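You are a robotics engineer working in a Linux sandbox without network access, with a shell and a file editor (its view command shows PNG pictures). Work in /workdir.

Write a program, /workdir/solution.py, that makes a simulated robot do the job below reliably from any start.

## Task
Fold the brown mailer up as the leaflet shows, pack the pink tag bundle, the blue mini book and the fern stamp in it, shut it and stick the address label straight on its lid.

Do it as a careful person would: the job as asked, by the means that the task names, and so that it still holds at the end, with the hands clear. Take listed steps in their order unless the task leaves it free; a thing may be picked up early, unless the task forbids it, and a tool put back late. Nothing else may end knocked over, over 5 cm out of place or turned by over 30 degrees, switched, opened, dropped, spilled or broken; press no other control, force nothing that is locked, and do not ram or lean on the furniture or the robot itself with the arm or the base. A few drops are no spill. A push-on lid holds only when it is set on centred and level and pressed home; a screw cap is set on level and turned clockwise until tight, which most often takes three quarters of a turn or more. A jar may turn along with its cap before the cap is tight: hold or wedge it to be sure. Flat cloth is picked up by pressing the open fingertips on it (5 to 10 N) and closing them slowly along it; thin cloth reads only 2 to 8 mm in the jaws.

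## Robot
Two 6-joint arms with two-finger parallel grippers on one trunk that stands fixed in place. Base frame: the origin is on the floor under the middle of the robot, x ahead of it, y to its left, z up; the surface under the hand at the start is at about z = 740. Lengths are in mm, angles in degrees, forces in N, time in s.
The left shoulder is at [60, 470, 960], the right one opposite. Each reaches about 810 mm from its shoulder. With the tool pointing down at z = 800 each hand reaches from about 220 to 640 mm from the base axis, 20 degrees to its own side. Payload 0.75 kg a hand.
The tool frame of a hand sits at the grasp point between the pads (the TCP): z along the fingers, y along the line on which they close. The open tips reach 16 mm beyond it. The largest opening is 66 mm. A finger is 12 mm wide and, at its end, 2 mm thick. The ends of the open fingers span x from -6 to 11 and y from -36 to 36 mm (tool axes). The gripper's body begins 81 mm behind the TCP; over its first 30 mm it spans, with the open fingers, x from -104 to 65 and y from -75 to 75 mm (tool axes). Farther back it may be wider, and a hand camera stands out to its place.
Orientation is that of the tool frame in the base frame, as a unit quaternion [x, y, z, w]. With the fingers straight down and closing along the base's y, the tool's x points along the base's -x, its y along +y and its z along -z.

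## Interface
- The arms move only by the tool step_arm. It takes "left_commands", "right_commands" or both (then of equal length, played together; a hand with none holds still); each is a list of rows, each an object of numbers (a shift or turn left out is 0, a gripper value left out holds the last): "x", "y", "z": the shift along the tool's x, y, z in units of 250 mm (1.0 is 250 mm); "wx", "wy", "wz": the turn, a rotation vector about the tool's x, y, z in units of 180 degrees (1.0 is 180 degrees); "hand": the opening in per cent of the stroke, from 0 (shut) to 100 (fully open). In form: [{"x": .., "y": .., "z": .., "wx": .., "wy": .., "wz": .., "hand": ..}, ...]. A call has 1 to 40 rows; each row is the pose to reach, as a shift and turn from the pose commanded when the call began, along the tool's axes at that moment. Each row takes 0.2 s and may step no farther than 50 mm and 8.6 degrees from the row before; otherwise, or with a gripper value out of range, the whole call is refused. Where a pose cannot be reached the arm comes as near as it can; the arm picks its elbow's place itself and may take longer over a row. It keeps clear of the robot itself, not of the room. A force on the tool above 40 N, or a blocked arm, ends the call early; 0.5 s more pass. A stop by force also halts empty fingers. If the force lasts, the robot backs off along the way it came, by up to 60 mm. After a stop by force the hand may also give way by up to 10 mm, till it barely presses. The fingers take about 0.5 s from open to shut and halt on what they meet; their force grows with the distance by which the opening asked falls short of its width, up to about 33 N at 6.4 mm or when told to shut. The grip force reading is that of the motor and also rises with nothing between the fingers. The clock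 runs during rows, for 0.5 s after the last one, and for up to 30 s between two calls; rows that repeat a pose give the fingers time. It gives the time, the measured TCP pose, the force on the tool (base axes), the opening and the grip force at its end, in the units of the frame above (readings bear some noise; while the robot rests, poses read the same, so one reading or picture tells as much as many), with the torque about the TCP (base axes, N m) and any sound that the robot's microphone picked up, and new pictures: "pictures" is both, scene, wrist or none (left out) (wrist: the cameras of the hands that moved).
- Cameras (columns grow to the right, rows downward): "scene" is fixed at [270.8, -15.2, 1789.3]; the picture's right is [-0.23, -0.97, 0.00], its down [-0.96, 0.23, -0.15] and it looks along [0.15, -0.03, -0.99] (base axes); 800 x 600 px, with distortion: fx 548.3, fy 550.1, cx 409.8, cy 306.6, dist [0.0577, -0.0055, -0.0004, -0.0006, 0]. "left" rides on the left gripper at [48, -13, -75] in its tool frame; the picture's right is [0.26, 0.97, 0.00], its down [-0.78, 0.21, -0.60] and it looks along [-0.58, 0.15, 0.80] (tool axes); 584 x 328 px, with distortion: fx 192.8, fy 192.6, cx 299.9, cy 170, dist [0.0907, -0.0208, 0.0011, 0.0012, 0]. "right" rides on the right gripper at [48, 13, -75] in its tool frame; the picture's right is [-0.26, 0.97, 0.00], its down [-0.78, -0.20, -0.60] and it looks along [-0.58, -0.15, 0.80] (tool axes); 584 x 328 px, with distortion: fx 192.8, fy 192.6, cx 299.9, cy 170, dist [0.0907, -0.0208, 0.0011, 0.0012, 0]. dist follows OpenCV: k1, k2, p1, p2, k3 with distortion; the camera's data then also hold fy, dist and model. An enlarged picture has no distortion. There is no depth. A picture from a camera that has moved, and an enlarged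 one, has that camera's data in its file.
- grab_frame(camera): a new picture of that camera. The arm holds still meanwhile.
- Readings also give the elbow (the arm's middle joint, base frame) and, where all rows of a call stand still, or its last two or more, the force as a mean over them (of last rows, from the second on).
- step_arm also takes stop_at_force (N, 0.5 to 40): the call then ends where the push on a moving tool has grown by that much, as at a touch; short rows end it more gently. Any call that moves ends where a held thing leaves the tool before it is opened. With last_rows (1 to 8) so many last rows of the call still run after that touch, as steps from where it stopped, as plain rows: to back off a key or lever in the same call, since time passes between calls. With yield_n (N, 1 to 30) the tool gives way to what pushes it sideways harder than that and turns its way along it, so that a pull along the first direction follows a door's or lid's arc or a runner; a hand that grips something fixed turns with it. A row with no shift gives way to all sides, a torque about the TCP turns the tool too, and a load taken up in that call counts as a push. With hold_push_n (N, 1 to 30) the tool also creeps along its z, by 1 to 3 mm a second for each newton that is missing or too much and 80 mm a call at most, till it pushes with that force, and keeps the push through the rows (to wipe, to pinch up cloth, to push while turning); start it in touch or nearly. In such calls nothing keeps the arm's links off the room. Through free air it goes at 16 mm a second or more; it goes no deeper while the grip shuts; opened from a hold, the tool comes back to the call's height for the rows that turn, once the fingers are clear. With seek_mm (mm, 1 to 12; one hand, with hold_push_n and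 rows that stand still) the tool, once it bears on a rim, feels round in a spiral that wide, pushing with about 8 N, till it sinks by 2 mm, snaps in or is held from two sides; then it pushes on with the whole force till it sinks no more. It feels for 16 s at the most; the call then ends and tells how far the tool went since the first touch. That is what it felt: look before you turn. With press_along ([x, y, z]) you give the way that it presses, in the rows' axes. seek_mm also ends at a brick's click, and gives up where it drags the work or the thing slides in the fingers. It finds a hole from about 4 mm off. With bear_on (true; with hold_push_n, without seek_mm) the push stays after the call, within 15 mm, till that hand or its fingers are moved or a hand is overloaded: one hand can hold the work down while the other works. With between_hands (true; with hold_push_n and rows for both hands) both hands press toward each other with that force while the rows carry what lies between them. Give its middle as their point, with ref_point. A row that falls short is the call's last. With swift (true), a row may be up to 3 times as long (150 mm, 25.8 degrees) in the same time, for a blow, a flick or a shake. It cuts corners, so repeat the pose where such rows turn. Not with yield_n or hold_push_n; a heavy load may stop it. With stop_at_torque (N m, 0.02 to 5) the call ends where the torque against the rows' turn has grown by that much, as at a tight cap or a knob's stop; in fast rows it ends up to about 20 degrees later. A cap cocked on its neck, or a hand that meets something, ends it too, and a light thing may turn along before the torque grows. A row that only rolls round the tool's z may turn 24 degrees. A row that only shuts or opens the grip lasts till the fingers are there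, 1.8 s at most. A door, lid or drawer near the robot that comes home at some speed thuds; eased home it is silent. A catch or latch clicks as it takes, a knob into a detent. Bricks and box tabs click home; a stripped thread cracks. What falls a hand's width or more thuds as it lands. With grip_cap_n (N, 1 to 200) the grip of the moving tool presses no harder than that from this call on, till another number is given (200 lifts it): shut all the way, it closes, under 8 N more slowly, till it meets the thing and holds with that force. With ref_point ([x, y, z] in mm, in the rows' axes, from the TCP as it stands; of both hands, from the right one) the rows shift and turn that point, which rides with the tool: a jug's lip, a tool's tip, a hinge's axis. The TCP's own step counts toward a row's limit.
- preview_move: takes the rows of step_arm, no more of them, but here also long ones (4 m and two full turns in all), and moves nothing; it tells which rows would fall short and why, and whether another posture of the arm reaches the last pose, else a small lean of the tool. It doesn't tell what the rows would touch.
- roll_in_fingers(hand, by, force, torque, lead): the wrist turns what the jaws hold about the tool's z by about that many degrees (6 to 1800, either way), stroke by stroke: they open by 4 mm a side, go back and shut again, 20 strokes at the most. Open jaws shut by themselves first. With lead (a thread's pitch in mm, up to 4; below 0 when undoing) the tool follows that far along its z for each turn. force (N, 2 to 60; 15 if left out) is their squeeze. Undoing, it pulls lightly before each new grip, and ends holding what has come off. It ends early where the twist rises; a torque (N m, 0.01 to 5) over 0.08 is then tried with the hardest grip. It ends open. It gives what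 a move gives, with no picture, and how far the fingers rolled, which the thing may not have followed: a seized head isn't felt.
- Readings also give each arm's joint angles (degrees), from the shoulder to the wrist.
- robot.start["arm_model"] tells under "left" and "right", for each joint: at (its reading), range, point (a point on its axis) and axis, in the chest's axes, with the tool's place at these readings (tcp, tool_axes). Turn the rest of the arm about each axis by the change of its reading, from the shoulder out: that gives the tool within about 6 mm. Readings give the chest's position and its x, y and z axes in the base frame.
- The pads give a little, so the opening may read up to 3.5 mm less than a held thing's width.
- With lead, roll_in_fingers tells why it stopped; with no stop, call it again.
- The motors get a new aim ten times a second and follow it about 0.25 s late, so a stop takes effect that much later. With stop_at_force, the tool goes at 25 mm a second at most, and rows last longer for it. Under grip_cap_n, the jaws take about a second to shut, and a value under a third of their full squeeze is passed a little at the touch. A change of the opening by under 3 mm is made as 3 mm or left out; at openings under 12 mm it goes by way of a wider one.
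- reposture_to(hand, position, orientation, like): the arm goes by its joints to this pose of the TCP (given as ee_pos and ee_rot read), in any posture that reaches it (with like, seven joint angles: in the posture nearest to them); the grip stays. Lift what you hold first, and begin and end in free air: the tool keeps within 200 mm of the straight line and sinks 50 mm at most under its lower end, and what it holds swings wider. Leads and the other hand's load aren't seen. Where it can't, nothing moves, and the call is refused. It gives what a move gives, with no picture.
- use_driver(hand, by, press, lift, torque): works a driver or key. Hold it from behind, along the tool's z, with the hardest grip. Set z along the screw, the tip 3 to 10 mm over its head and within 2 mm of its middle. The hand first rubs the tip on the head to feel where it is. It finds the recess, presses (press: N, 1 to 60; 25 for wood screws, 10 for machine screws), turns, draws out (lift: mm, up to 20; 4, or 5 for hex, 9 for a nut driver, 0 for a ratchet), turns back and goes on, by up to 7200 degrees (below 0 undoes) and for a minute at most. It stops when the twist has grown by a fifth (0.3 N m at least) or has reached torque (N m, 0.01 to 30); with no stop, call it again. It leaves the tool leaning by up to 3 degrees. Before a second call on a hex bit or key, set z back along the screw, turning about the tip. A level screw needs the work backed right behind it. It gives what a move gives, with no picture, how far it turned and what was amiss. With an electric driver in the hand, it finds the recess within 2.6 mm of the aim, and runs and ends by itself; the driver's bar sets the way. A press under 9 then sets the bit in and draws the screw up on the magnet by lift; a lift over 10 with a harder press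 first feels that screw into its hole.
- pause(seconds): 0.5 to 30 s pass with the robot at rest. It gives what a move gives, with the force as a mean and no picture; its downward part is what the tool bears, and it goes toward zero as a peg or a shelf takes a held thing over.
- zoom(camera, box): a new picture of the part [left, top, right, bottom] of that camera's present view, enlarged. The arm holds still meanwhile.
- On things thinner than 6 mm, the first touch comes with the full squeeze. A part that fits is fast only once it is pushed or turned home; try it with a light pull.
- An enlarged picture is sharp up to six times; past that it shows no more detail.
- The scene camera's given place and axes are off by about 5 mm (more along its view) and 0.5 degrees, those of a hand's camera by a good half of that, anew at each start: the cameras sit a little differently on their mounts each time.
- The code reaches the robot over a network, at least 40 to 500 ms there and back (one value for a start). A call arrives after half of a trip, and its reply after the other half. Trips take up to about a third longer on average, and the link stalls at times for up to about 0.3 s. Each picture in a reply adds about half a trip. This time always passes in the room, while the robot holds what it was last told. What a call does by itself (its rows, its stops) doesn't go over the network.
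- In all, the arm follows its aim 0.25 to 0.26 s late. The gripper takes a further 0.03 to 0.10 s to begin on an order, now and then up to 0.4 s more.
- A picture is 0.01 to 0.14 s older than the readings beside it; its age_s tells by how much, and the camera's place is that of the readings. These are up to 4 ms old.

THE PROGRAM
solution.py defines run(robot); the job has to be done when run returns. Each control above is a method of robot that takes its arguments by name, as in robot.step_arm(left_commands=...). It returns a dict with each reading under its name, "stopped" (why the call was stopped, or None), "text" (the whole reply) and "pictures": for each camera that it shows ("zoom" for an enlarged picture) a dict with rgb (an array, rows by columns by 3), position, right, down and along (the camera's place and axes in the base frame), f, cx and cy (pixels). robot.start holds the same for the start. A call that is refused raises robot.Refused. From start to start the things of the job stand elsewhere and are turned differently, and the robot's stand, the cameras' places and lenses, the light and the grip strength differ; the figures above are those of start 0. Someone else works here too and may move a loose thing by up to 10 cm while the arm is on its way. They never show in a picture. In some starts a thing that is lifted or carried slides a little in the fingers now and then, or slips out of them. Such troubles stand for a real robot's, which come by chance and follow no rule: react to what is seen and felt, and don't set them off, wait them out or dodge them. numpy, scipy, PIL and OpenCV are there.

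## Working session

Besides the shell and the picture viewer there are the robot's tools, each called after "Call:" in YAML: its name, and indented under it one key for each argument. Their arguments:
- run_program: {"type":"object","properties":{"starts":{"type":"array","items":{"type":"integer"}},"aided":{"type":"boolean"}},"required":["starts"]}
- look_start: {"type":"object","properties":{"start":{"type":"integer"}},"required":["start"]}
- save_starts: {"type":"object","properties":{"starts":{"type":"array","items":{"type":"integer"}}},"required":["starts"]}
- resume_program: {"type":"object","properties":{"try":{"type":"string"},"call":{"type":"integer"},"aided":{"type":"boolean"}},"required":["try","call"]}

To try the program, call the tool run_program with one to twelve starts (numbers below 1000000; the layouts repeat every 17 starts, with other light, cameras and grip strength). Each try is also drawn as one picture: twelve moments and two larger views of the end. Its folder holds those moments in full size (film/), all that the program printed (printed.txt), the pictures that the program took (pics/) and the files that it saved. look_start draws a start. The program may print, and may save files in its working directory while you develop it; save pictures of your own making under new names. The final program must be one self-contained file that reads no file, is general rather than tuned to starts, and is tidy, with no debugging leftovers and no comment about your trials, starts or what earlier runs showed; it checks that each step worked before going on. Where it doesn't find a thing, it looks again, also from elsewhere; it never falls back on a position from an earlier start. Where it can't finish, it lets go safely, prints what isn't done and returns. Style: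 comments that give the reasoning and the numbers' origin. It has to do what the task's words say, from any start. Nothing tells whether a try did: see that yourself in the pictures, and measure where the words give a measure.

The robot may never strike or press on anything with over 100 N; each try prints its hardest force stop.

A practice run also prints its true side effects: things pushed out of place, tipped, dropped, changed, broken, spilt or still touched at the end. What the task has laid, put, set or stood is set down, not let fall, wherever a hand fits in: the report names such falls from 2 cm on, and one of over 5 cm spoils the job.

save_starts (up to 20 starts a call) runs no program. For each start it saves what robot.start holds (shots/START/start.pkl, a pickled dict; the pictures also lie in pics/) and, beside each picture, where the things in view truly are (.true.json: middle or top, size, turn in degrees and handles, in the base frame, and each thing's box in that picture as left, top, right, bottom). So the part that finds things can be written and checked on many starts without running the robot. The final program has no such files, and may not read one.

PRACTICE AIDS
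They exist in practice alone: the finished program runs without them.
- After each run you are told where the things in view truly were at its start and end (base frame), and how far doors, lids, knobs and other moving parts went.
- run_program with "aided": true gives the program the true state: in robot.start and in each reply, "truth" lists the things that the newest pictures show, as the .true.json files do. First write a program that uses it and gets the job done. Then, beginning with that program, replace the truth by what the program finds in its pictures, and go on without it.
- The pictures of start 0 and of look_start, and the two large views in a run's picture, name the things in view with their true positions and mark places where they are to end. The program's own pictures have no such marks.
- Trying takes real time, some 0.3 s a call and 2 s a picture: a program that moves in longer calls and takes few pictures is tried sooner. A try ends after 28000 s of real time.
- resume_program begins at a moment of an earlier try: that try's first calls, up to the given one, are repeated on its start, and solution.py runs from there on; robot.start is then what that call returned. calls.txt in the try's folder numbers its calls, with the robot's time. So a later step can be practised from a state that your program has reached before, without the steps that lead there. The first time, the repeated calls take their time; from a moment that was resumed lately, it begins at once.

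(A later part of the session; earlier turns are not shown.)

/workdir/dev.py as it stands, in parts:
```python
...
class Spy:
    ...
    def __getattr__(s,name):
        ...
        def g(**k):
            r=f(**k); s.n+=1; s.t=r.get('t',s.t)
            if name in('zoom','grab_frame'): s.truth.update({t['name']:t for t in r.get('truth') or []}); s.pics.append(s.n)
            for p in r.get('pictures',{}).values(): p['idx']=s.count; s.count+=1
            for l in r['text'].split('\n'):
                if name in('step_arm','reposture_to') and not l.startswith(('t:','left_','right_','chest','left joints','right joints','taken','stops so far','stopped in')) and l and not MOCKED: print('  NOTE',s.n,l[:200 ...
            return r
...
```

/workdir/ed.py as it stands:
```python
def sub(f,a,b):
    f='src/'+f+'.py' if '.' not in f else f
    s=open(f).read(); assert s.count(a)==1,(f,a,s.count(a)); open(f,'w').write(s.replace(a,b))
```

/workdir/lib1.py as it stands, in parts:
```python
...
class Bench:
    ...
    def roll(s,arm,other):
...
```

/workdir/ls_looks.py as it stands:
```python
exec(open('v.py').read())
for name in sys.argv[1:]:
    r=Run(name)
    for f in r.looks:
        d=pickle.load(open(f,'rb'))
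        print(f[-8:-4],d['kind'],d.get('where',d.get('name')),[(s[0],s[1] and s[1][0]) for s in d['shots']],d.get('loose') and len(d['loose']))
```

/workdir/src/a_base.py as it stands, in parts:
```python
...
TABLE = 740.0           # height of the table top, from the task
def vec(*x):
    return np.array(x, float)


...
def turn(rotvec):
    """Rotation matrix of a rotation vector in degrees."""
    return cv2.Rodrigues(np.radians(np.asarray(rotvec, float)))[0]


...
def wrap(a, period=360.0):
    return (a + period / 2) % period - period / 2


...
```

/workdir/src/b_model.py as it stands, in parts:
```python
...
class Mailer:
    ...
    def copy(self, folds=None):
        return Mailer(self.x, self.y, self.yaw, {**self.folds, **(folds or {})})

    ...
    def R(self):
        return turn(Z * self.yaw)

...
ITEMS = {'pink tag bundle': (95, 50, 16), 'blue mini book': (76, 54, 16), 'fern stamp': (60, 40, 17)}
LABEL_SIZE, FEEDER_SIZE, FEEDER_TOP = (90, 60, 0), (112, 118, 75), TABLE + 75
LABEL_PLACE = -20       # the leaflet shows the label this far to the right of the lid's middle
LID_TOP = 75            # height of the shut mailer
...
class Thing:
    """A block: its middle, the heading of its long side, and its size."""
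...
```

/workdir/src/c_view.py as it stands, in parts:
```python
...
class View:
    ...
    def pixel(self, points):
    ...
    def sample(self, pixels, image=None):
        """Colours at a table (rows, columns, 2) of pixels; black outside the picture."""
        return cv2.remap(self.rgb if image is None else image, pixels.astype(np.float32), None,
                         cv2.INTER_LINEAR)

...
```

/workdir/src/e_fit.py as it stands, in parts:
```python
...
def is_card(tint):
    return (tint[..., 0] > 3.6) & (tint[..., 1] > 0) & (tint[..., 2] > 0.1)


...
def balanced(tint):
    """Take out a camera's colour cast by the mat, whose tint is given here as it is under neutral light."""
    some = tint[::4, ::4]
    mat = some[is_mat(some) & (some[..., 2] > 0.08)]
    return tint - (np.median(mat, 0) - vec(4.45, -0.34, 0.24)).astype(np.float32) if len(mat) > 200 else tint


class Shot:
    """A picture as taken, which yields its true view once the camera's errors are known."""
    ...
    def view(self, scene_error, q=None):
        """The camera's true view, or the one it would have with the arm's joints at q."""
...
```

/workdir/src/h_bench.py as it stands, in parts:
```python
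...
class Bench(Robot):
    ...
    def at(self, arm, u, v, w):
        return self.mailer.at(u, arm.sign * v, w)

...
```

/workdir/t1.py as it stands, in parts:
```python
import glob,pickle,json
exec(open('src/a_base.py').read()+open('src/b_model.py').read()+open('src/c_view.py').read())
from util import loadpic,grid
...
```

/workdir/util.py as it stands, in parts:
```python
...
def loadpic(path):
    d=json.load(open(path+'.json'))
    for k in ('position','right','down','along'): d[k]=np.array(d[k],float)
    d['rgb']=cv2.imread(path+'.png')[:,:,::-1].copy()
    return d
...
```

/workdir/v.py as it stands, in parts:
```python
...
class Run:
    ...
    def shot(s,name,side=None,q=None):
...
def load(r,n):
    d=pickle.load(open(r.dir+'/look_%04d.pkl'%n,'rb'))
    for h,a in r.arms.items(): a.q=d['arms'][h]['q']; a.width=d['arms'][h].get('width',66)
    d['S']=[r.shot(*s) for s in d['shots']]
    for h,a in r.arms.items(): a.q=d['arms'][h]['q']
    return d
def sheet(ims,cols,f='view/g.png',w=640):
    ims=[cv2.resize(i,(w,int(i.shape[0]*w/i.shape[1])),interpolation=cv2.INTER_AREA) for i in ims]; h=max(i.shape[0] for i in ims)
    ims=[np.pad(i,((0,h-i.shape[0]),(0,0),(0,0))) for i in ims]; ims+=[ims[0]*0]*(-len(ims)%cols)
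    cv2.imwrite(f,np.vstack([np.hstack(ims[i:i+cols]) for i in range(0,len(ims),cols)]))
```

View /workdir/view/g.png

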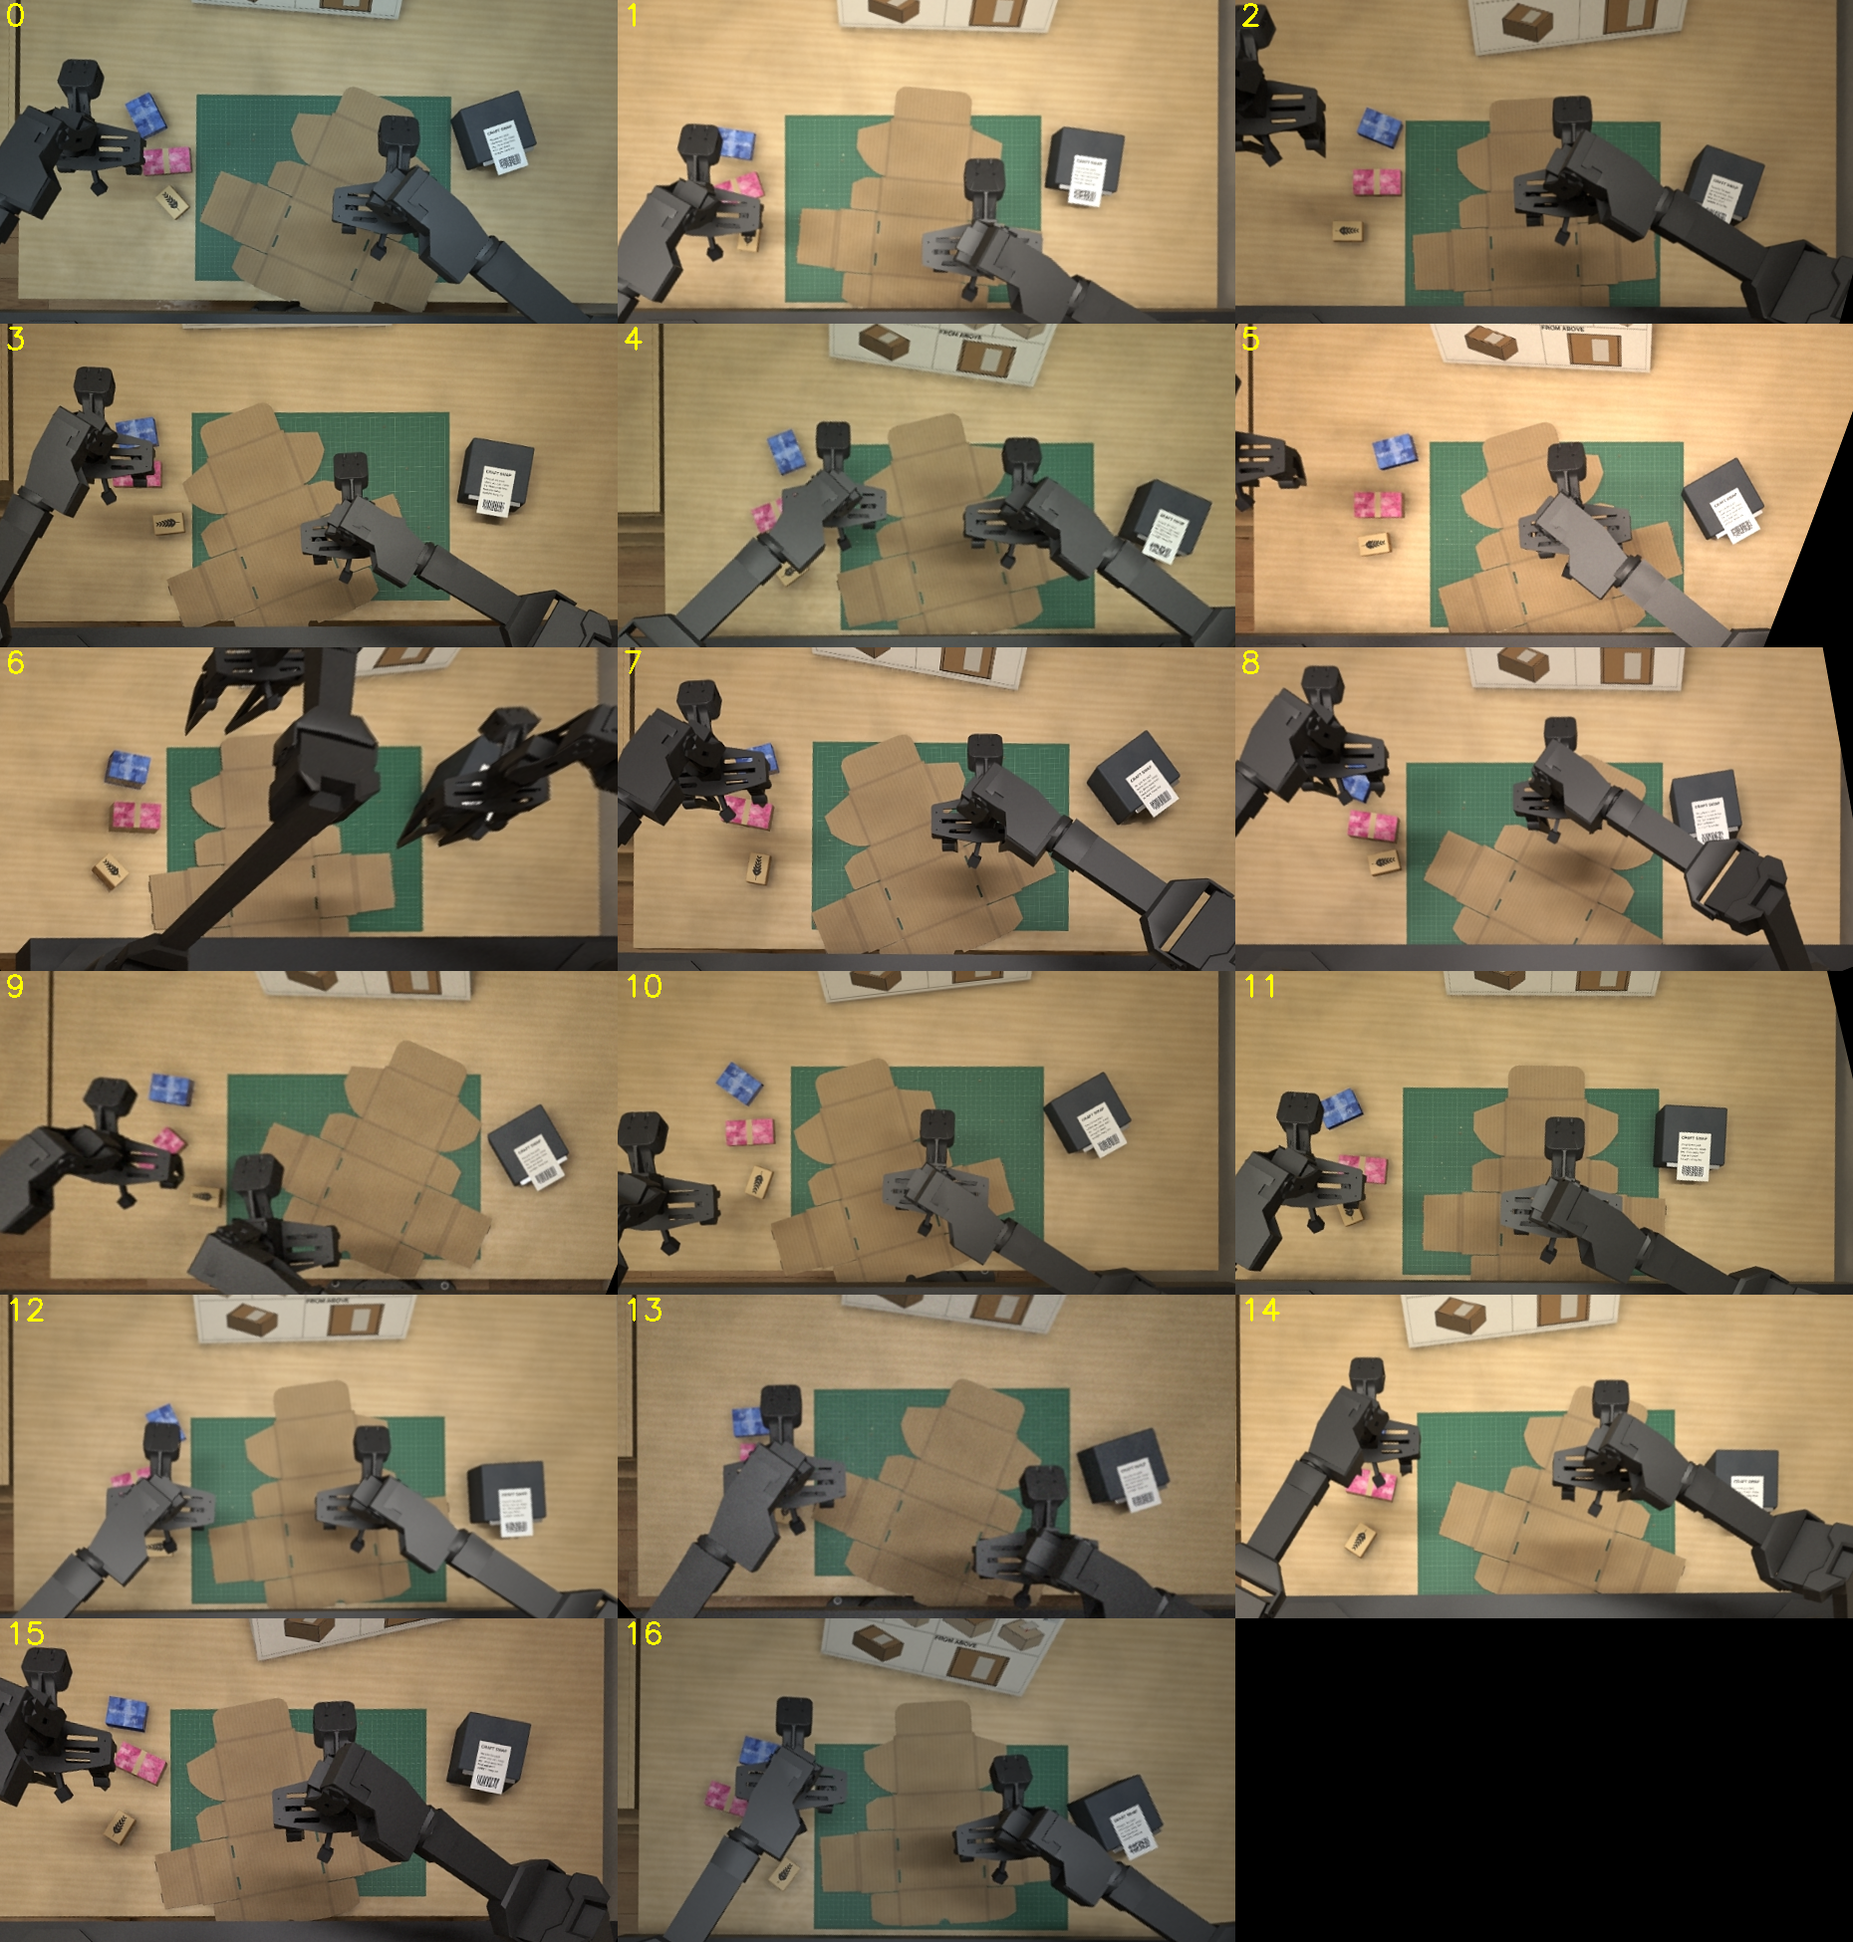

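```bash
cd /workdir && export OMP_NUM_THREADS=1; python3 ls_looks.py 060_start2 061_start4 | grep -v track; cat > /tmp/t.py <<'E'
exec(open('v.py').read())
ims=[]
for name in('060_start2','061_start4','061_start7'):
    r=Run(name)
    for f in r.looks:
        d=pickle.load(open(f,'rb'))
        if d['kind'] in('check_item','check_label','label') and not (name[:3]=='060' and 'label' in d['kind']) or d['kind']=='find_item' and name[:3]=='060' and d['name'][0]=='f':
            d=load(r,int(f[-8:-4])); ims+=[s.given.rgb[:,:,::-1] for s in d['S']]
sheet(ims,3,w=600)
E
python3 /tmp/t.py
```

```text
0535 find_item pink tag bundle [(0, None)] None
0536 find_item blue mini book [(1, None)] None
0537 find_item fern stamp [(2, None)] None
0538 find_label address label [(3, None)] None
0689 find_item pink tag bundle [(41, None)] None
0692 check_item pink tag bundle [(42, 'l')] None
0716 find_item blue mini book [(48, None)] None
0719 check_item blue mini book [(49, 'l')] None
0739 find_item fern stamp [(55, None)] None
0742 check_item fern stamp [(56, 'l')] None
0876 find_label address label [(92, None)] None
0881 check_label address label [(93, 'r')] None
0897 label None [(96, None), (97, 'l'), (98, 'r')] None
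0073 find_item pink tag bundle [(24, None)] None
0074 find_item blue mini book [(25, None)] None
0075 find_item fern stamp [(26, None)] None
0076 find_label address label [(27, None)] None
0077 find_label address label [(28, None)] None
0083 check_label address label [(29, 'r')] None
0098 label None [(30, None), (31, 'l'), (32, 'r')] None
```

View /workdir/view/g.png

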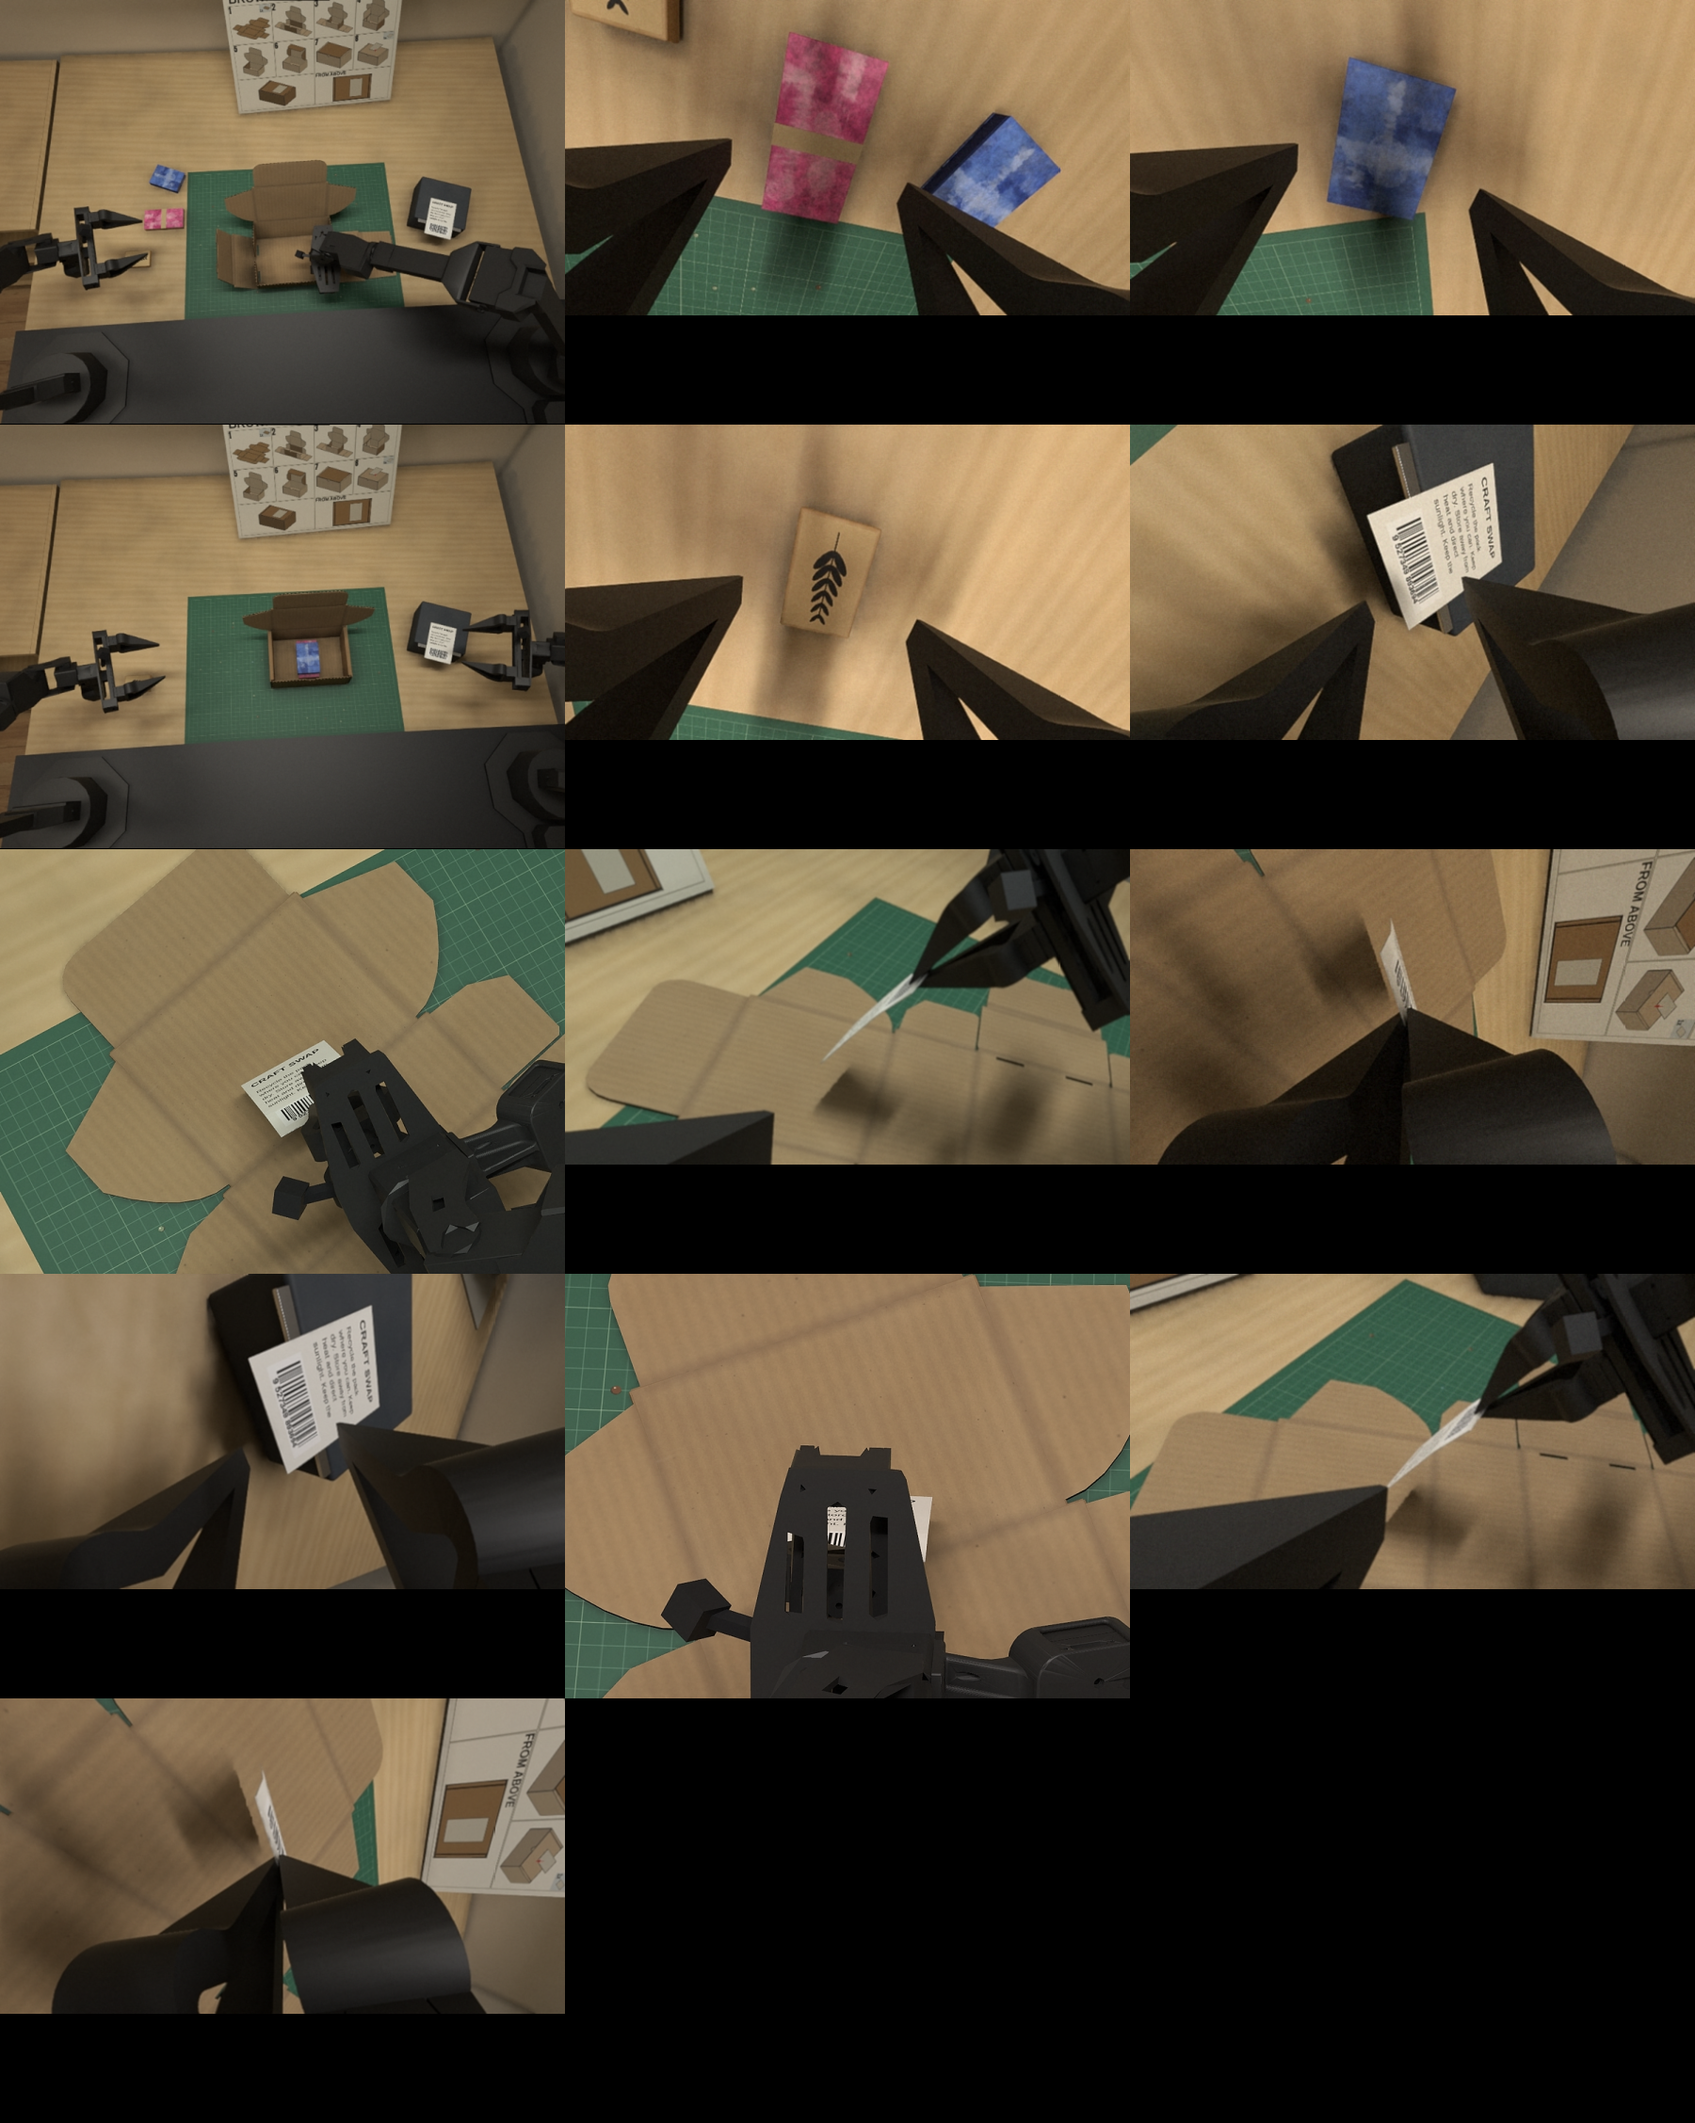

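Call:
save_starts:
  starts: [17,18,19,20,21,22,23,24,25,26,27,28,29,30,31,32,33,34,35,36]

```text
shots/17: start.pkl, pics/000_scene.true.json, pics/000_right.true.json, pics/000_left.true.json
shots/18: start.pkl, pics/000_scene.true.json, pics/000_right.true.json, pics/000_left.true.json
shots/19: start.pkl, pics/000_scene.true.json, pics/000_right.true.json, pics/000_left.true.json
shots/20: start.pkl, pics/000_scene.true.json, pics/000_right.true.json, pics/000_left.true.json
shots/21: start.pkl, pics/000_scene.true.json, pics/000_right.true.json, pics/000_left.true.json
shots/22: start.pkl, pics/000_scene.true.json, pics/000_right.true.json, pics/000_left.true.json
shots/23: start.pkl, pics/000_scene.true.json, pics/000_right.true.json, pics/000_left.true.json
shots/24: start.pkl, pics/000_scene.true.json, pics/000_right.true.json, pics/000_left.true.json
shots/25: start.pkl, pics/000_scene.true.json, pics/000_right.true.json, pics/000_left.true.json
shots/26: start.pkl, pics/000_scene.true.json, pics/000_right.true.json, pics/000_left.true.json
shots/27: start.pkl, pics/000_scene.true.json, pics/000_right.true.json, pics/000_left.true.json
shots/28: start.pkl, pics/000_scene.true.json, pics/000_right.true.json, pics/000_left.true.json
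shots/29: start.pkl, pics/000_scene.true.json, pics/000_right.true.json, pics/000_left.true.json
shots/30: start.pkl, pics/000_scene.true.json, pics/000_right.true.json, pics/000_left.true.json
shots/31: start.pkl, pics/000_scene.true.json, pics/000_right.true.json, pics/000_left.true.json
shots/32: start.pkl, pics/000_scene.true.json, pics/000_right.true.json, pics/000_left.true.json
shots/33: start.pkl, pics/000_scene.true.json, pics/000_right.true.json, pics/000_left.true.json
shots/34: start.pkl, pics/000_scene.true.json, pics/000_right.true.json, pics/000_left.true.json
shots/35: start.pkl, pics/000_scene.true.json, pics/000_right.true.json, pics/000_left.true.json
shots/36: start.pkl, pics/000_scene.true.json, pics/000_right.true.json, pics/000_left.true.json
```

```bash
cd /workdir; python3 - <<'E'
import pickle,numpy as np,os
np.set_printoptions(precision=2,suppress=True)
for k in range(40):
    if os.path.exists(f'shots/{k}/start.pkl'):
        s=pickle.load(open(f'shots/{k}/start.pkl','rb')); p=s['pictures']['scene']; print(k,np.round(p['position']),np.array(p['along']),round(p['f']),p['rgb'].shape,s['chest position'],round(s['pictures']['left']['f']))
E
```

```text
0 [ 271.  -15. 1789.] [ 0.15 -0.03 -0.99] 548 (600, 800, 3) [-0.1, 0.1, 960.0] 193
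1 [ 286.   63. 1817.] [ 0.09 -0.03 -0.99] 468 (600, 800, 3) [-0.1, 0.0, 960.0] 193
2 [  70.   44. 1792.] [ 0.32 -0.02 -0.95] 616 (600, 800, 3) [-0.0, -0.1, 959.9] 193
3 [  95.  -34. 2120.] [ 0.25  0.01 -0.97] 804 (600, 800, 3) [-0.1, -0.1, 959.9] 193
4 [ 238.   99. 1852.] [ 0.18 -0.1  -0.98] 411 (600, 800, 3) [0.1, -0.1, 960.0] 193
5 [ 270. -205. 1813.] [ 0.09  0.22 -0.97] 552 (600, 800, 3) [0.2, -0.1, 960.0] 193
6 [-377. 1107. 1937.] [ 0.45 -0.63 -0.63] 804 (600, 800, 3) [0.0, 0.2, 959.8] 193
7 [  80.  -24. 1827.] [ 0.33  0.01 -0.95] 611 (600, 800, 3) [0.1, -0.1, 960.1] 193
8 [ -89. -142. 2055.] [ 0.36  0.13 -0.92] 804 (600, 800, 3) [-0.1, 0.1, 959.9] 193
9 [ 297. -388. 1776.] [ 0.11  0.29 -0.95] 466 (600, 800, 3) [0.1, -0.2, 960.0] 193
10 [ 342.  -12. 1813.] [ 0.08  0.01 -1.  ] 545 (600, 800, 3) [-0.0, 0.0, 960.0] 193
11 [ 254.   31. 1817.] [ 0.13  0.04 -0.99] 562 (600, 800, 3) [-0.3, 0.0, 959.9] 193
12 [ 272.   99. 1838.] [ 0.14 -0.09 -0.99] 426 (600, 800, 3) [0.2, 0.2, 960.0] 193
13 [ 294.  181. 1792.] [ 0.13 -0.14 -0.98] 462 (600, 800, 3) [-0.1, 0.1, 959.8] 193
14 [ -90.  133. 2125.] [ 0.32 -0.1  -0.94] 804 (600, 800, 3) [-0.0, 0.1, 960.1] 193
15 [  94.   57. 1770.] [ 0.34 -0.05 -0.94] 583 (600, 800, 3) [-0.1, 0.2, 959.9] 193
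16 [ 288.  225. 1820.] [ 0.13 -0.16 -0.98] 435 (600, 800, 3) [0.1, 0.3, 960.0] 193
17 [ 348.  199. 1771.] [ 0.11 -0.21 -0.97] 456 (600, 800, 3) [0.1, 0.0, 960.2] 193
18 [ 187.   94. 1798.] [ 0.18 -0.08 -0.98] 468 (600, 800, 3) [-0.2, 0.2, 959.9] 193
19 [ 186.   32. 1826.] [ 0.2  -0.01 -0.98] 593 (600, 800, 3) [-0.1, -0.0, 960.1] 193
20 [ 135.  -17. 1767.] [ 0.29 -0.01 -0.96] 570 (600, 800, 3) [-0.1, -0.1, 960.1] 193
21 [ 160.  336. 2144.] [ 0.17 -0.23 -0.96] 688 (600, 800, 3) [0.0, 0.0, 960.0] 193
22 [ 291.  189. 1806.] [ 0.09 -0.17 -0.98] 451 (600, 800, 3) [0.1, 0.2, 960.1] 193
23 [ 241.  102. 1814.] [ 0.17 -0.06 -0.98] 497 (600, 800, 3) [0.1, 0.0, 960.0] 193
24 [ -34.  118. 2149.] [ 0.31 -0.08 -0.95] 804 (600, 800, 3) [0.1, 0.0, 960.0] 193
25 [ 232.  -20. 1792.] [ 0.14  0.02 -0.99] 562 (600, 800, 3) [0.1, -0.2, 960.0] 193
26 [ 319.  270. 1770.] [ 0.12 -0.33 -0.94] 463 (600, 800, 3) [-0.0, -0.1, 959.9] 193
27 [ 340.   -7. 1813.] [ 0.08 -0.   -1.  ] 537 (600, 800, 3) [-0.0, 0.0, 960.0] 193
28 [ 167.  301. 2135.] [ 0.12 -0.19 -0.97] 677 (600, 800, 3) [-0.1, 0.1, 960.0] 193
29 [ 204.  219. 1803.] [ 0.17 -0.18 -0.97] 489 (600, 800, 3) [0.1, 0.1, 959.9] 193
30 [ 306.   84. 1811.] [ 0.12 -0.02 -0.99] 514 (600, 800, 3) [-0.1, 0.2, 959.8] 193
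31 [  34.   88. 1801.] [ 0.27 -0.11 -0.96] 545 (600, 800, 3) [0.2, -0.0, 960.2] 193
32 [  23. -238. 2092.] [ 0.27  0.19 -0.94] 804 (600, 800, 3) [-0.0, -0.0, 959.9] 193
33 [ 254.   -0. 1840.] [ 0.16  0.04 -0.99] 572 (600, 800, 3) [0.1, -0.1, 960.0] 193
34 [ -30.  149. 2051.] [ 0.36 -0.12 -0.93] 804 (600, 800, 3) [-0.1, 0.1, 960.0] 193
35 [ 193.  -72. 1794.] [ 0.19  0.16 -0.97] 622 (600, 800, 3) [-0.0, 0.1, 959.8] 193
36 [  28.   96. 2144.] [ 0.28 -0.05 -0.96] 804 (600, 800, 3) [0.1, 0.1, 960.0] 193
```

```bash
cd /workdir && export OMP_NUM_THREADS=1; cat > src/g_things.py <<'E'


# ---------------------------------------------------------------- finding the other things
def marking(tint, name):
    """What sets a thing off, as a value for each pixel; the size of that mark; and what has to lie round it."""
    light, red, green = np.moveaxis(tint, -1, 0)
    anything = np.ones_like(light)
    if name == 'pink tag bundle':
        return np.clip((red - green - 0.2) / 0.15, 0, 1), ITEMS[name][:2], anything
    if name == 'blue mini book':
        return np.clip((-red / 2 - green - 0.15) / 0.15, 0, 1), ITEMS[name][:2], anything
    if name == 'fern stamp':
        # Its wood is like the table's; the black fern on it measures 38 by 16 mm.
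        return -1.5 * light, (38, 16), is_card(tint).astype(np.float32)
    return light - red - 1.3 * green, LABEL_SIZE[:2], anything


def recognise(shot, view, name, origin, R, reach, cell, yaws):
    """Search a plane, given by a point and its axes, for the rectangle that stands out best on all four sides.

    Gives its score, its place in the plane and its turn.
    """
    value, size, fit = marking(balanced(shot.tint), name)
    count = int((reach + 65) / cell)
    span = cell * np.arange(-count, count + 1)
    pixels = view.pixel(origin + span[:, None, None] * R[:, 0] + span[:, None] * R[:, 1])
    plan = view.sample(pixels, np.dstack([value, fit]))
    length, width, rim = (int(x / cell) | 1 for x in (*size, 7))
    du, dv = (length + rim) // 2, (width + rim) // 2
    near = np.hypot(span[:, None], span) < reach
    best = (-np.inf,)
    for yaw in yaws:
        turned = cv2.warpAffine(plan, cv2.getRotationMatrix2D((count, count), -float(yaw), 1), plan.shape[:2])
        ends, flanks = cv2.blur(turned, (width, rim)), cv2.blur(turned, (rim, length))
        sides = np.array([np.roll(ends, du, 0), np.roll(ends, -du, 0), np.roll(flanks, dv, 1), np.roll(flanks, -dv, 1)])
        contrast = cv2.blur(turned[..., 0], (width, length)) - sides[..., 0]
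        score = (2 * contrast.min(0) + contrast.mean(0)) / 3 * sides[..., 1].min(0) * near
        row, col = np.unravel_index(score.argmax(), score.shape)
        if score[row, col] > best[0]:
            best = score[row, col], turn(Z * yaw) @ vec(span[row], span[col], 0), yaw
    return best


def spot_thing(b, shot, name, guess, reach, cell, yaws):
    """The thing near a guess at its place, with its top at the same height, or None."""
    score, shift, yaw = recognise(shot, shot.view(b.scene_error), name, guess.at(0, 0, guess.size[2] / 2),
                                  turn(Z * guess.yaw), reach, cell, yaws)
    return Thing(guess.at(*shift), guess.yaw + yaw, guess.size) if score > 0.45 else None
E
cat > /tmp/t.py <<'E'
exec(open('v.py').read())
cv2.setNumThreads(1)
for k in range(int(sys.argv[1]),37,2):
    st=pickle.load(open(f'shots/{k}/start.pkl','rb')); s=Shot(st['pictures']['scene']); T={}
    for f in glob.glob(f'/workdir/shots/{k}/pics/*.true.json'):
        d=json.load(open(f)); d=d if isinstance(d,list) else d.get('things',d)
        for t in d: T[t['name']]=t
    out='%2d'%k; t0=time.time()
    for name in [*ITEMS,'address label']:
        z=815 if name[0]=='a' else 756; o=vec(430,-350 if name[0]=='a' else 300,z)
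        sc,sh,yaw=recognise(s,s.given,name,o,np.eye(3),300,2.5,range(-90,90,8))
        t=T.get(name)
        if t: e=(o+sh-t['centre'])[:2]; out+=' | %.2f %4.0f %4.0f %3.0f'%(sc,*e,wrap(yaw-t['yaw']-90*(name[0]=='a'),180))
        else: out+=' | %.2f             '%sc
    print(out,'%.1fs'%(time.time()-t0))
E
python3 /tmp/t.py 0 > /tmp/a.txt & python3 /tmp/t.py 1 > /tmp/b.txt; wait; sort -n /tmp/a.txt /tmp/b.txt
```

```text
 0 | 0.72    1    0   3 | 0.76    2   -0   3 | 0.55   32  149  56 | 0.77   -2    1   3 0.2s
 1 | 0.49   12    6  -3 | 0.67    7    8  -3 | 0.58  -24   76 -82 | 0.76    9    4  -2 0.2s
 2 | 0.80    1    4   0 | 0.75    1    3   2 | 0.58  169  194 -44 | 0.69    3    2   1 0.2s
 3 | 0.38   11    8   1 | 0.57   14   10  -1 | 0.72   11   14  -6 | 0.89   14    3   0 0.2s
 4 | 0.41  -10   16  11 | 0.80   -4   -6   1 | 0.56  189  254  27 | 0.81    5   -4  -4 0.2s
 5 | 0.80    4    7   0 | 0.73    2    6   1 | 0.62    4    6  -9 | 0.74    3    9   0 0.2s
 6 | 0.74    0   -5   3 | 0.80   -1   -3   0 | 0.67    3   -3  19 | 0.39   58    6 -14 0.2s
 7 | 0.60    5    6  -1 | 0.28    6    4   1 | 0.62    9    4 -17 | 0.84    1   -0   1 0.2s
 8 | 0.71   10    3  -4 | 0.52    2    7  37 | 0.58   11    2 -13 | 0.61   18    4  -3 0.2s
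 9 | 0.50  -15   -8   1 | 0.78  -15  -10  -3 | 0.77  -22  151  30 | 0.71  -16   -4   0 0.2s
10 | 0.77   -0   -4  -3 | 0.81   -2   -4   0 | 0.49   -1    0 -22 | 0.76    1    2   1 0.2s
11 | 0.52    5    7   1 | 0.62    5    5  -1 | 0.50  -24   76  68 | 0.82    5    5   1 0.2s
12 | 0.28    3   21  16 | 0.33   -7   10  -2 | 0.63   -6  -16 -61 | 0.69   -1    9  -5 0.2s
13 | 0.17   36   48 -51 | 0.65   -2   -0  -4 | 0.61  -34  -25  43 | 0.62    2   -8  -3 0.2s
14 | 0.62    5  -23   0 | 0.00  -34  -34  40 | 0.46    3  -21  -9 | 0.42   36  -40  71 0.2s
15 | 0.74   11    3  -3 | 0.60    8    2  -2 | 0.79   13    3  14 | 0.90   13   -1   1 0.2s
16 | 0.58  -10   -2  -2 | 0.60   -7   -2  11 | 0.59  193  292  10 | 0.64  -15   -3  -3 0.2s
17 | 0.49   -0   28   3 | 0.80   -3   14   3 | 0.44 -212 -109  80 | 0.75   -3   18   3 0.2s
18 | 0.19    9    5  -3 | 0.77    9    7   5 | 0.57   12    7  -2 | 0.87   13    1  -2 0.2s
19 | 0.83  -12   14   0 | 0.77  -13   13  -6 | 0.61  -11   13   0 | 0.82  -11   14   1 0.2s
20 | 0.69   -2   -2   1 | 0.25    1   -2  -1 | 0.53    0    4  10 | 0.89   -4    1   0 0.2s
21 | 0.57   14    8   3 | 0.68   18    6   1 | 0.66  191  270  27 | 0.76   24   -5  -4 0.2s
22 | 0.51   -2   -0   0 | 0.74   -1    0   1 | 0.59  111  252  55 | 0.71   -2   -2   0 0.2s
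23 | 0.74  -13   19  -1 | 0.79  -15   17   0 | 0.56  -11   23  10 | 0.88  -13   20   2 0.2s
24 | 0.22    6   55  43 | 0.81    3   13   1 | 0.63    5   11   7 | 0.86   16    4   1 0.2s
25 | 0.75   -2    1  -4 | 0.61   -4   -1  -3 | 0.50  -63  112 -13 | 0.76    2    0   5 0.2s
26 | 0.76  -15   -8   1 | 0.76  -15  -10  -3 | 0.60  -14   -4   6 | 0.71  -23  -11   0 0.2s
27 | 0.78    7    1  -3 | 0.83    7   -1   0 | 0.58    2    3  10 | 0.74    1   -3   1 0.2s
28 | 0.40   -2   19  85 | 0.73   12  -11  -1 | 0.51   17  -10  -8 | 0.38   37  -24  57 0.2s
29 | 0.72    0    2   1 | 0.80    1    3  -2 | 0.56  174  296  63 | 0.71   -1    2   3 0.2s
30 | 0.63    6    5   1 | 0.70    4    6   4 | 0.49  -33  102  11 | 0.69    8   -1  -3 0.2s
31 | 0.75   10    9   0 | 0.76   10    7   4 | 0.68    5    9   7 | 0.48  -10   16  87 0.2s
32 | 0.59   -3   15  -3 | 0.70   -4   17  -2 | 0.69    1   14  14 | 0.87    3   13   1 0.2s
33 | 0.16  -21  -27 -10 | 0.76    2   -5   3 | 0.59    2   -5 -14 | 0.73   -0   -7  -3 0.2s
34 | 0.28   18   35 -73 | 0.79    8    5   3 | 0.77    5 -120  -4 | 0.85    8   11   3 0.2s
35 | 0.60    4    8   5 | 0.80    3   12  -3 | 0.58    9    9 -18 | 0.86    5   12  -2 0.2s
36 | 0.75   14    4   0 | 0.60   11    2   2 | 0.70  205   36  80 | 0.90    6    3   1 0.2s
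```

```bash
cd /workdir && export OMP_NUM_THREADS=1; cat > src/g_things.py <<'E'


# ---------------------------------------------------------------- finding the other things
def marking(tint, name):
    """What sets a thing off, as a value for each pixel; the size of that mark; and what has to lie round it."""
    light, red, green = np.moveaxis(tint, -1, 0)
    anything = np.ones_like(light)
    if name == 'pink tag bundle':
        return np.clip((red - green - 0.2) / 0.15, 0, 1), SIZES[name][:2], anything
    if name == 'blue mini book':
        return np.clip((-red / 2 - green - 0.15) / 0.15, 0, 1), SIZES[name][:2], anything
    if name == 'fern stamp':
        # Its wood is like the table's; the black fern on it measures 38 by 16 mm.
        return -2 * light, (38, 16), is_card(tint).astype(np.float32)
    return light - red - 1.3 * green, SIZES[name][:2], anything


def four_sides(ends, flanks, length, width):
    """For a rectangle about each cell, the values at the middles of its two ends and its two flanks."""
    return np.array([np.roll(layer, way * round(size / 2), axis)
                     for axis, (layer, size) in enumerate(((ends, length), (flanks, width))) for way in (1, -1)])


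def recognise(shot, view, name, origin, R, reach, cell, yaws):
    """Search a plane, given by a point and its axes, for a thing's mark within its outline.

    Gives the best score, from 0 to 1, the place in the plane and the turn.
    """
    tint = balanced(shot.tint)
    value, mark, ground = marking(tint, name)
    count = int((reach + 65) / cell)
    span = cell * np.arange(-count, count + 1)
    pixels = view.pixel(origin + span[:, None, None] * R[:, 0] + span[:, None] * R[:, 1])
    plan = view.sample(pixels, np.dstack([value, ground, tint[..., 0], tint[..., 2]]))
    length, width, rim, long, wide = (int(x / cell) | 1 for x in (*mark, 7, *SIZES[name][:2]))
    near = np.hypot(span[:, None], span) < reach
    best = (-np.inf,)
    for yaw in yaws:
        turned = cv2.warpAffine(plan, cv2.getRotationMatrix2D((count, count), -float(yaw), 1), plan.shape[:2])
        around = four_sides(cv2.blur(turned[..., :2], (width, rim)), cv2.blur(turned[..., :2], (rim, length)),
                            length + rim, width + rim)
        contrast = (cv2.blur(turned[..., 0], (width, length)) - around[..., 0]).min(0)
        steps = [np.minimum(1, np.abs(cv2.blur(np.gradient(turned[..., 2:], axis=axis), size)).sum(-1) / 0.08)
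                 for axis, size in enumerate(((wide, 1), (1, long)))]
        outline = four_sides(*steps, *np.divide(SIZES[name][:2], cell)).mean(0)
        score = np.tanh(3 * contrast) * around[..., 1].min(0) * outline * near
        row, col = np.unravel_index(score.argmax(), score.shape)
        if score[row, col] > best[0]:
            best = score[row, col], turn(Z * yaw) @ vec(span[row], span[col], 0), yaw
    return best
E
PYTHONPATH=. python3 - <<'E'
from ed import sub
sub('src/b_model.py',"LABEL_SIZE, FEEDER_SIZE, FEEDER_TOP = (90, 60, 0), (112, 118, 75), TABLE + 75\n","SIZES = {**ITEMS, 'label': (90, 60, 0), 'feeder': (112, 118, 75)}\n")
E
grep -n "LABEL_SIZE\|FEEDER_" src/* dev.py mock.py x*.py
cat > /tmp/t.py <<'E'
exec(open('v.py').read())
cv2.setNumThreads(1)
for k in range(int(sys.argv[1]),17,2):
    fs=[f for f in sorted(glob.glob(f'runs/*_start{k}/pics/00[1-3]_scene.png')) if int(f[5:8])>=30 and 'reposture' in open(f.split('/pics')[0]+'/calls.txt').readline()]
    if not fs: continue
    s=Shot(loadpic(fs[-1][:-4])); T={}
    for f in glob.glob(f'/workdir/shots/{k}/pics/*.true.json'):
        d=json.load(open(f)); d=d if isinstance(d,list) else d.get('things',d)
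        for t in d: T[t['name']]=t
    out='%2d %s'%(k,fs[-1][5:8]); t0=time.time()
    for name in [*ITEMS,'label']:
        z=815 if name[0]=='l' else 756; o=vec(430,-350 if name[0]=='l' else 260,z)
        sc,sh,yaw=recognise(s,s.given,name,o,np.eye(3),300,2,range(-90,90,4))
        t=T.get(name.replace('label','address label'))
        if t: e=(o+sh-t['centre'])[:2]; out+=' | %.2f %4.0f %4.0f %3.0f'%(sc,*e,wrap(yaw-t['yaw']-90*(name[0]=='l'),180))
        else: out+=' | %.2f             '%sc
        im=s.given.rgb.copy(); s2=Shot(loadpic(fs[-1][:-4])); c=s.given.pixel(o+sh); cv2.circle(s2.tint,tuple(int(x) for x in c),30,(5,.17,.35),-1)
        out+=' (%.2f)'%recognise(s2,s.given,name,o,np.eye(3),300,2,range(-90,90,8))[0]
    print(out,'%.1fs'%(time.time()-t0))
E
python3 /tmp/t.py 0 > /tmp/a.txt & python3 /tmp/t.py 1 > /tmp/b.txt; wait; sort -n /tmp/a.txt /tmp/b.txt; head -3 runs/055_start0/calls.txt; ls runs/055_start0/pics | head -12
```

```text
dev.py:115:            T.yaw=wrap(T.yaw,180); b.things['label']=T; b.things['feeder']=Thing(T.at(38,0,-37),T.yaw,FEEDER_SIZE)
dev.py:120:wrap_finder('find_label',lambda:'address label',lambda:LABEL_SIZE); wrap_finder('check_label',lambda a,t:'address label',lambda a,t:LABEL_SIZE)
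mock.py:56:            L=Thing(lab['centre'],wrap(lab['yaw']+90,180),LABEL_SIZE); F=Thing(L.at(38,0),L.yaw,FEEDER_SIZE); Q=np.vstack([P,p+R@TIP]); Q=Q[Q[:,2]<820]
 0 055 | 0.94    2    0  -5 (0.05) | 0.98    3   -1  -1 (0.00) | 0.80    2    2  -4 (0.39) | 0.98   -3    0  -1 (0.19) 3.3s
 2 055 | 0.94    2    3   0 (0.11) | 0.98   -0    2  -2 (0.00) | 0.72    2    4   0 (0.11) | 0.98   -1    2   1 (0.20) 3.3s
 4 061 | 0.95   -2   -6   3 (0.04) | 0.98   -3   -5   1 (0.00) | 0.66  223  255  23 (0.63) | 0.98    4   -3   0 (0.13) 3.1s
 7 061 | 0.93    4    5  -1 (0.13) | 0.98    6    4  -3 (0.00) | 0.73    7    5  -1 (0.12) | 0.98    0   -0   1 (0.14) 3.4s
 9 055 | 0.95  -14   -7   1 (0.10) | 0.98  -17   -9   1 (0.00) | 0.59  213  306  62 (0.56) | 0.96  -15   -3   0 (0.15) 3.3s
11 055 | 0.96    6    9  -3 (0.09) | 0.97    6    6  -5 (0.00) | 0.73    5    9   0 (0.10) | 0.98    4    5  -3 (0.39) 3.1s
13 061 | 0.93    1   -2  -3 (0.04) | 0.98   -1   -3   0 (0.00) | 0.65    3   -2  -1 (0.39) | 0.91    3   -6  -7 (0.05) 3.1s
14 061 | 0.95    5  -23   4 (0.09) | 0.98    5  -23   0 (0.00) | 0.74    4  -24  -1 (0.13) | 0.97   13  -29  -1 (0.13) 3.2s
1 1.7 s reposture_to
2 3.9 s reposture_to
3 4.0 s grab_frame
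000_left.json
000_left.png
000_right.json
000_right.png
000_scene.json
000_scene.png
003_scene.json
003_scene.png
004_zoom.json
004_zoom.png
007_left.json
007_left.png
```

```bash
cd /workdir && python3 - <<'E'
import cv2,numpy as np
a=[cv2.imread(f'runs/{r}/pics/003_scene.png') for r in('061_start4','055_start9')]
cv2.imwrite('view/g.png',np.hstack(a))
E
```

```text
(no output)
```

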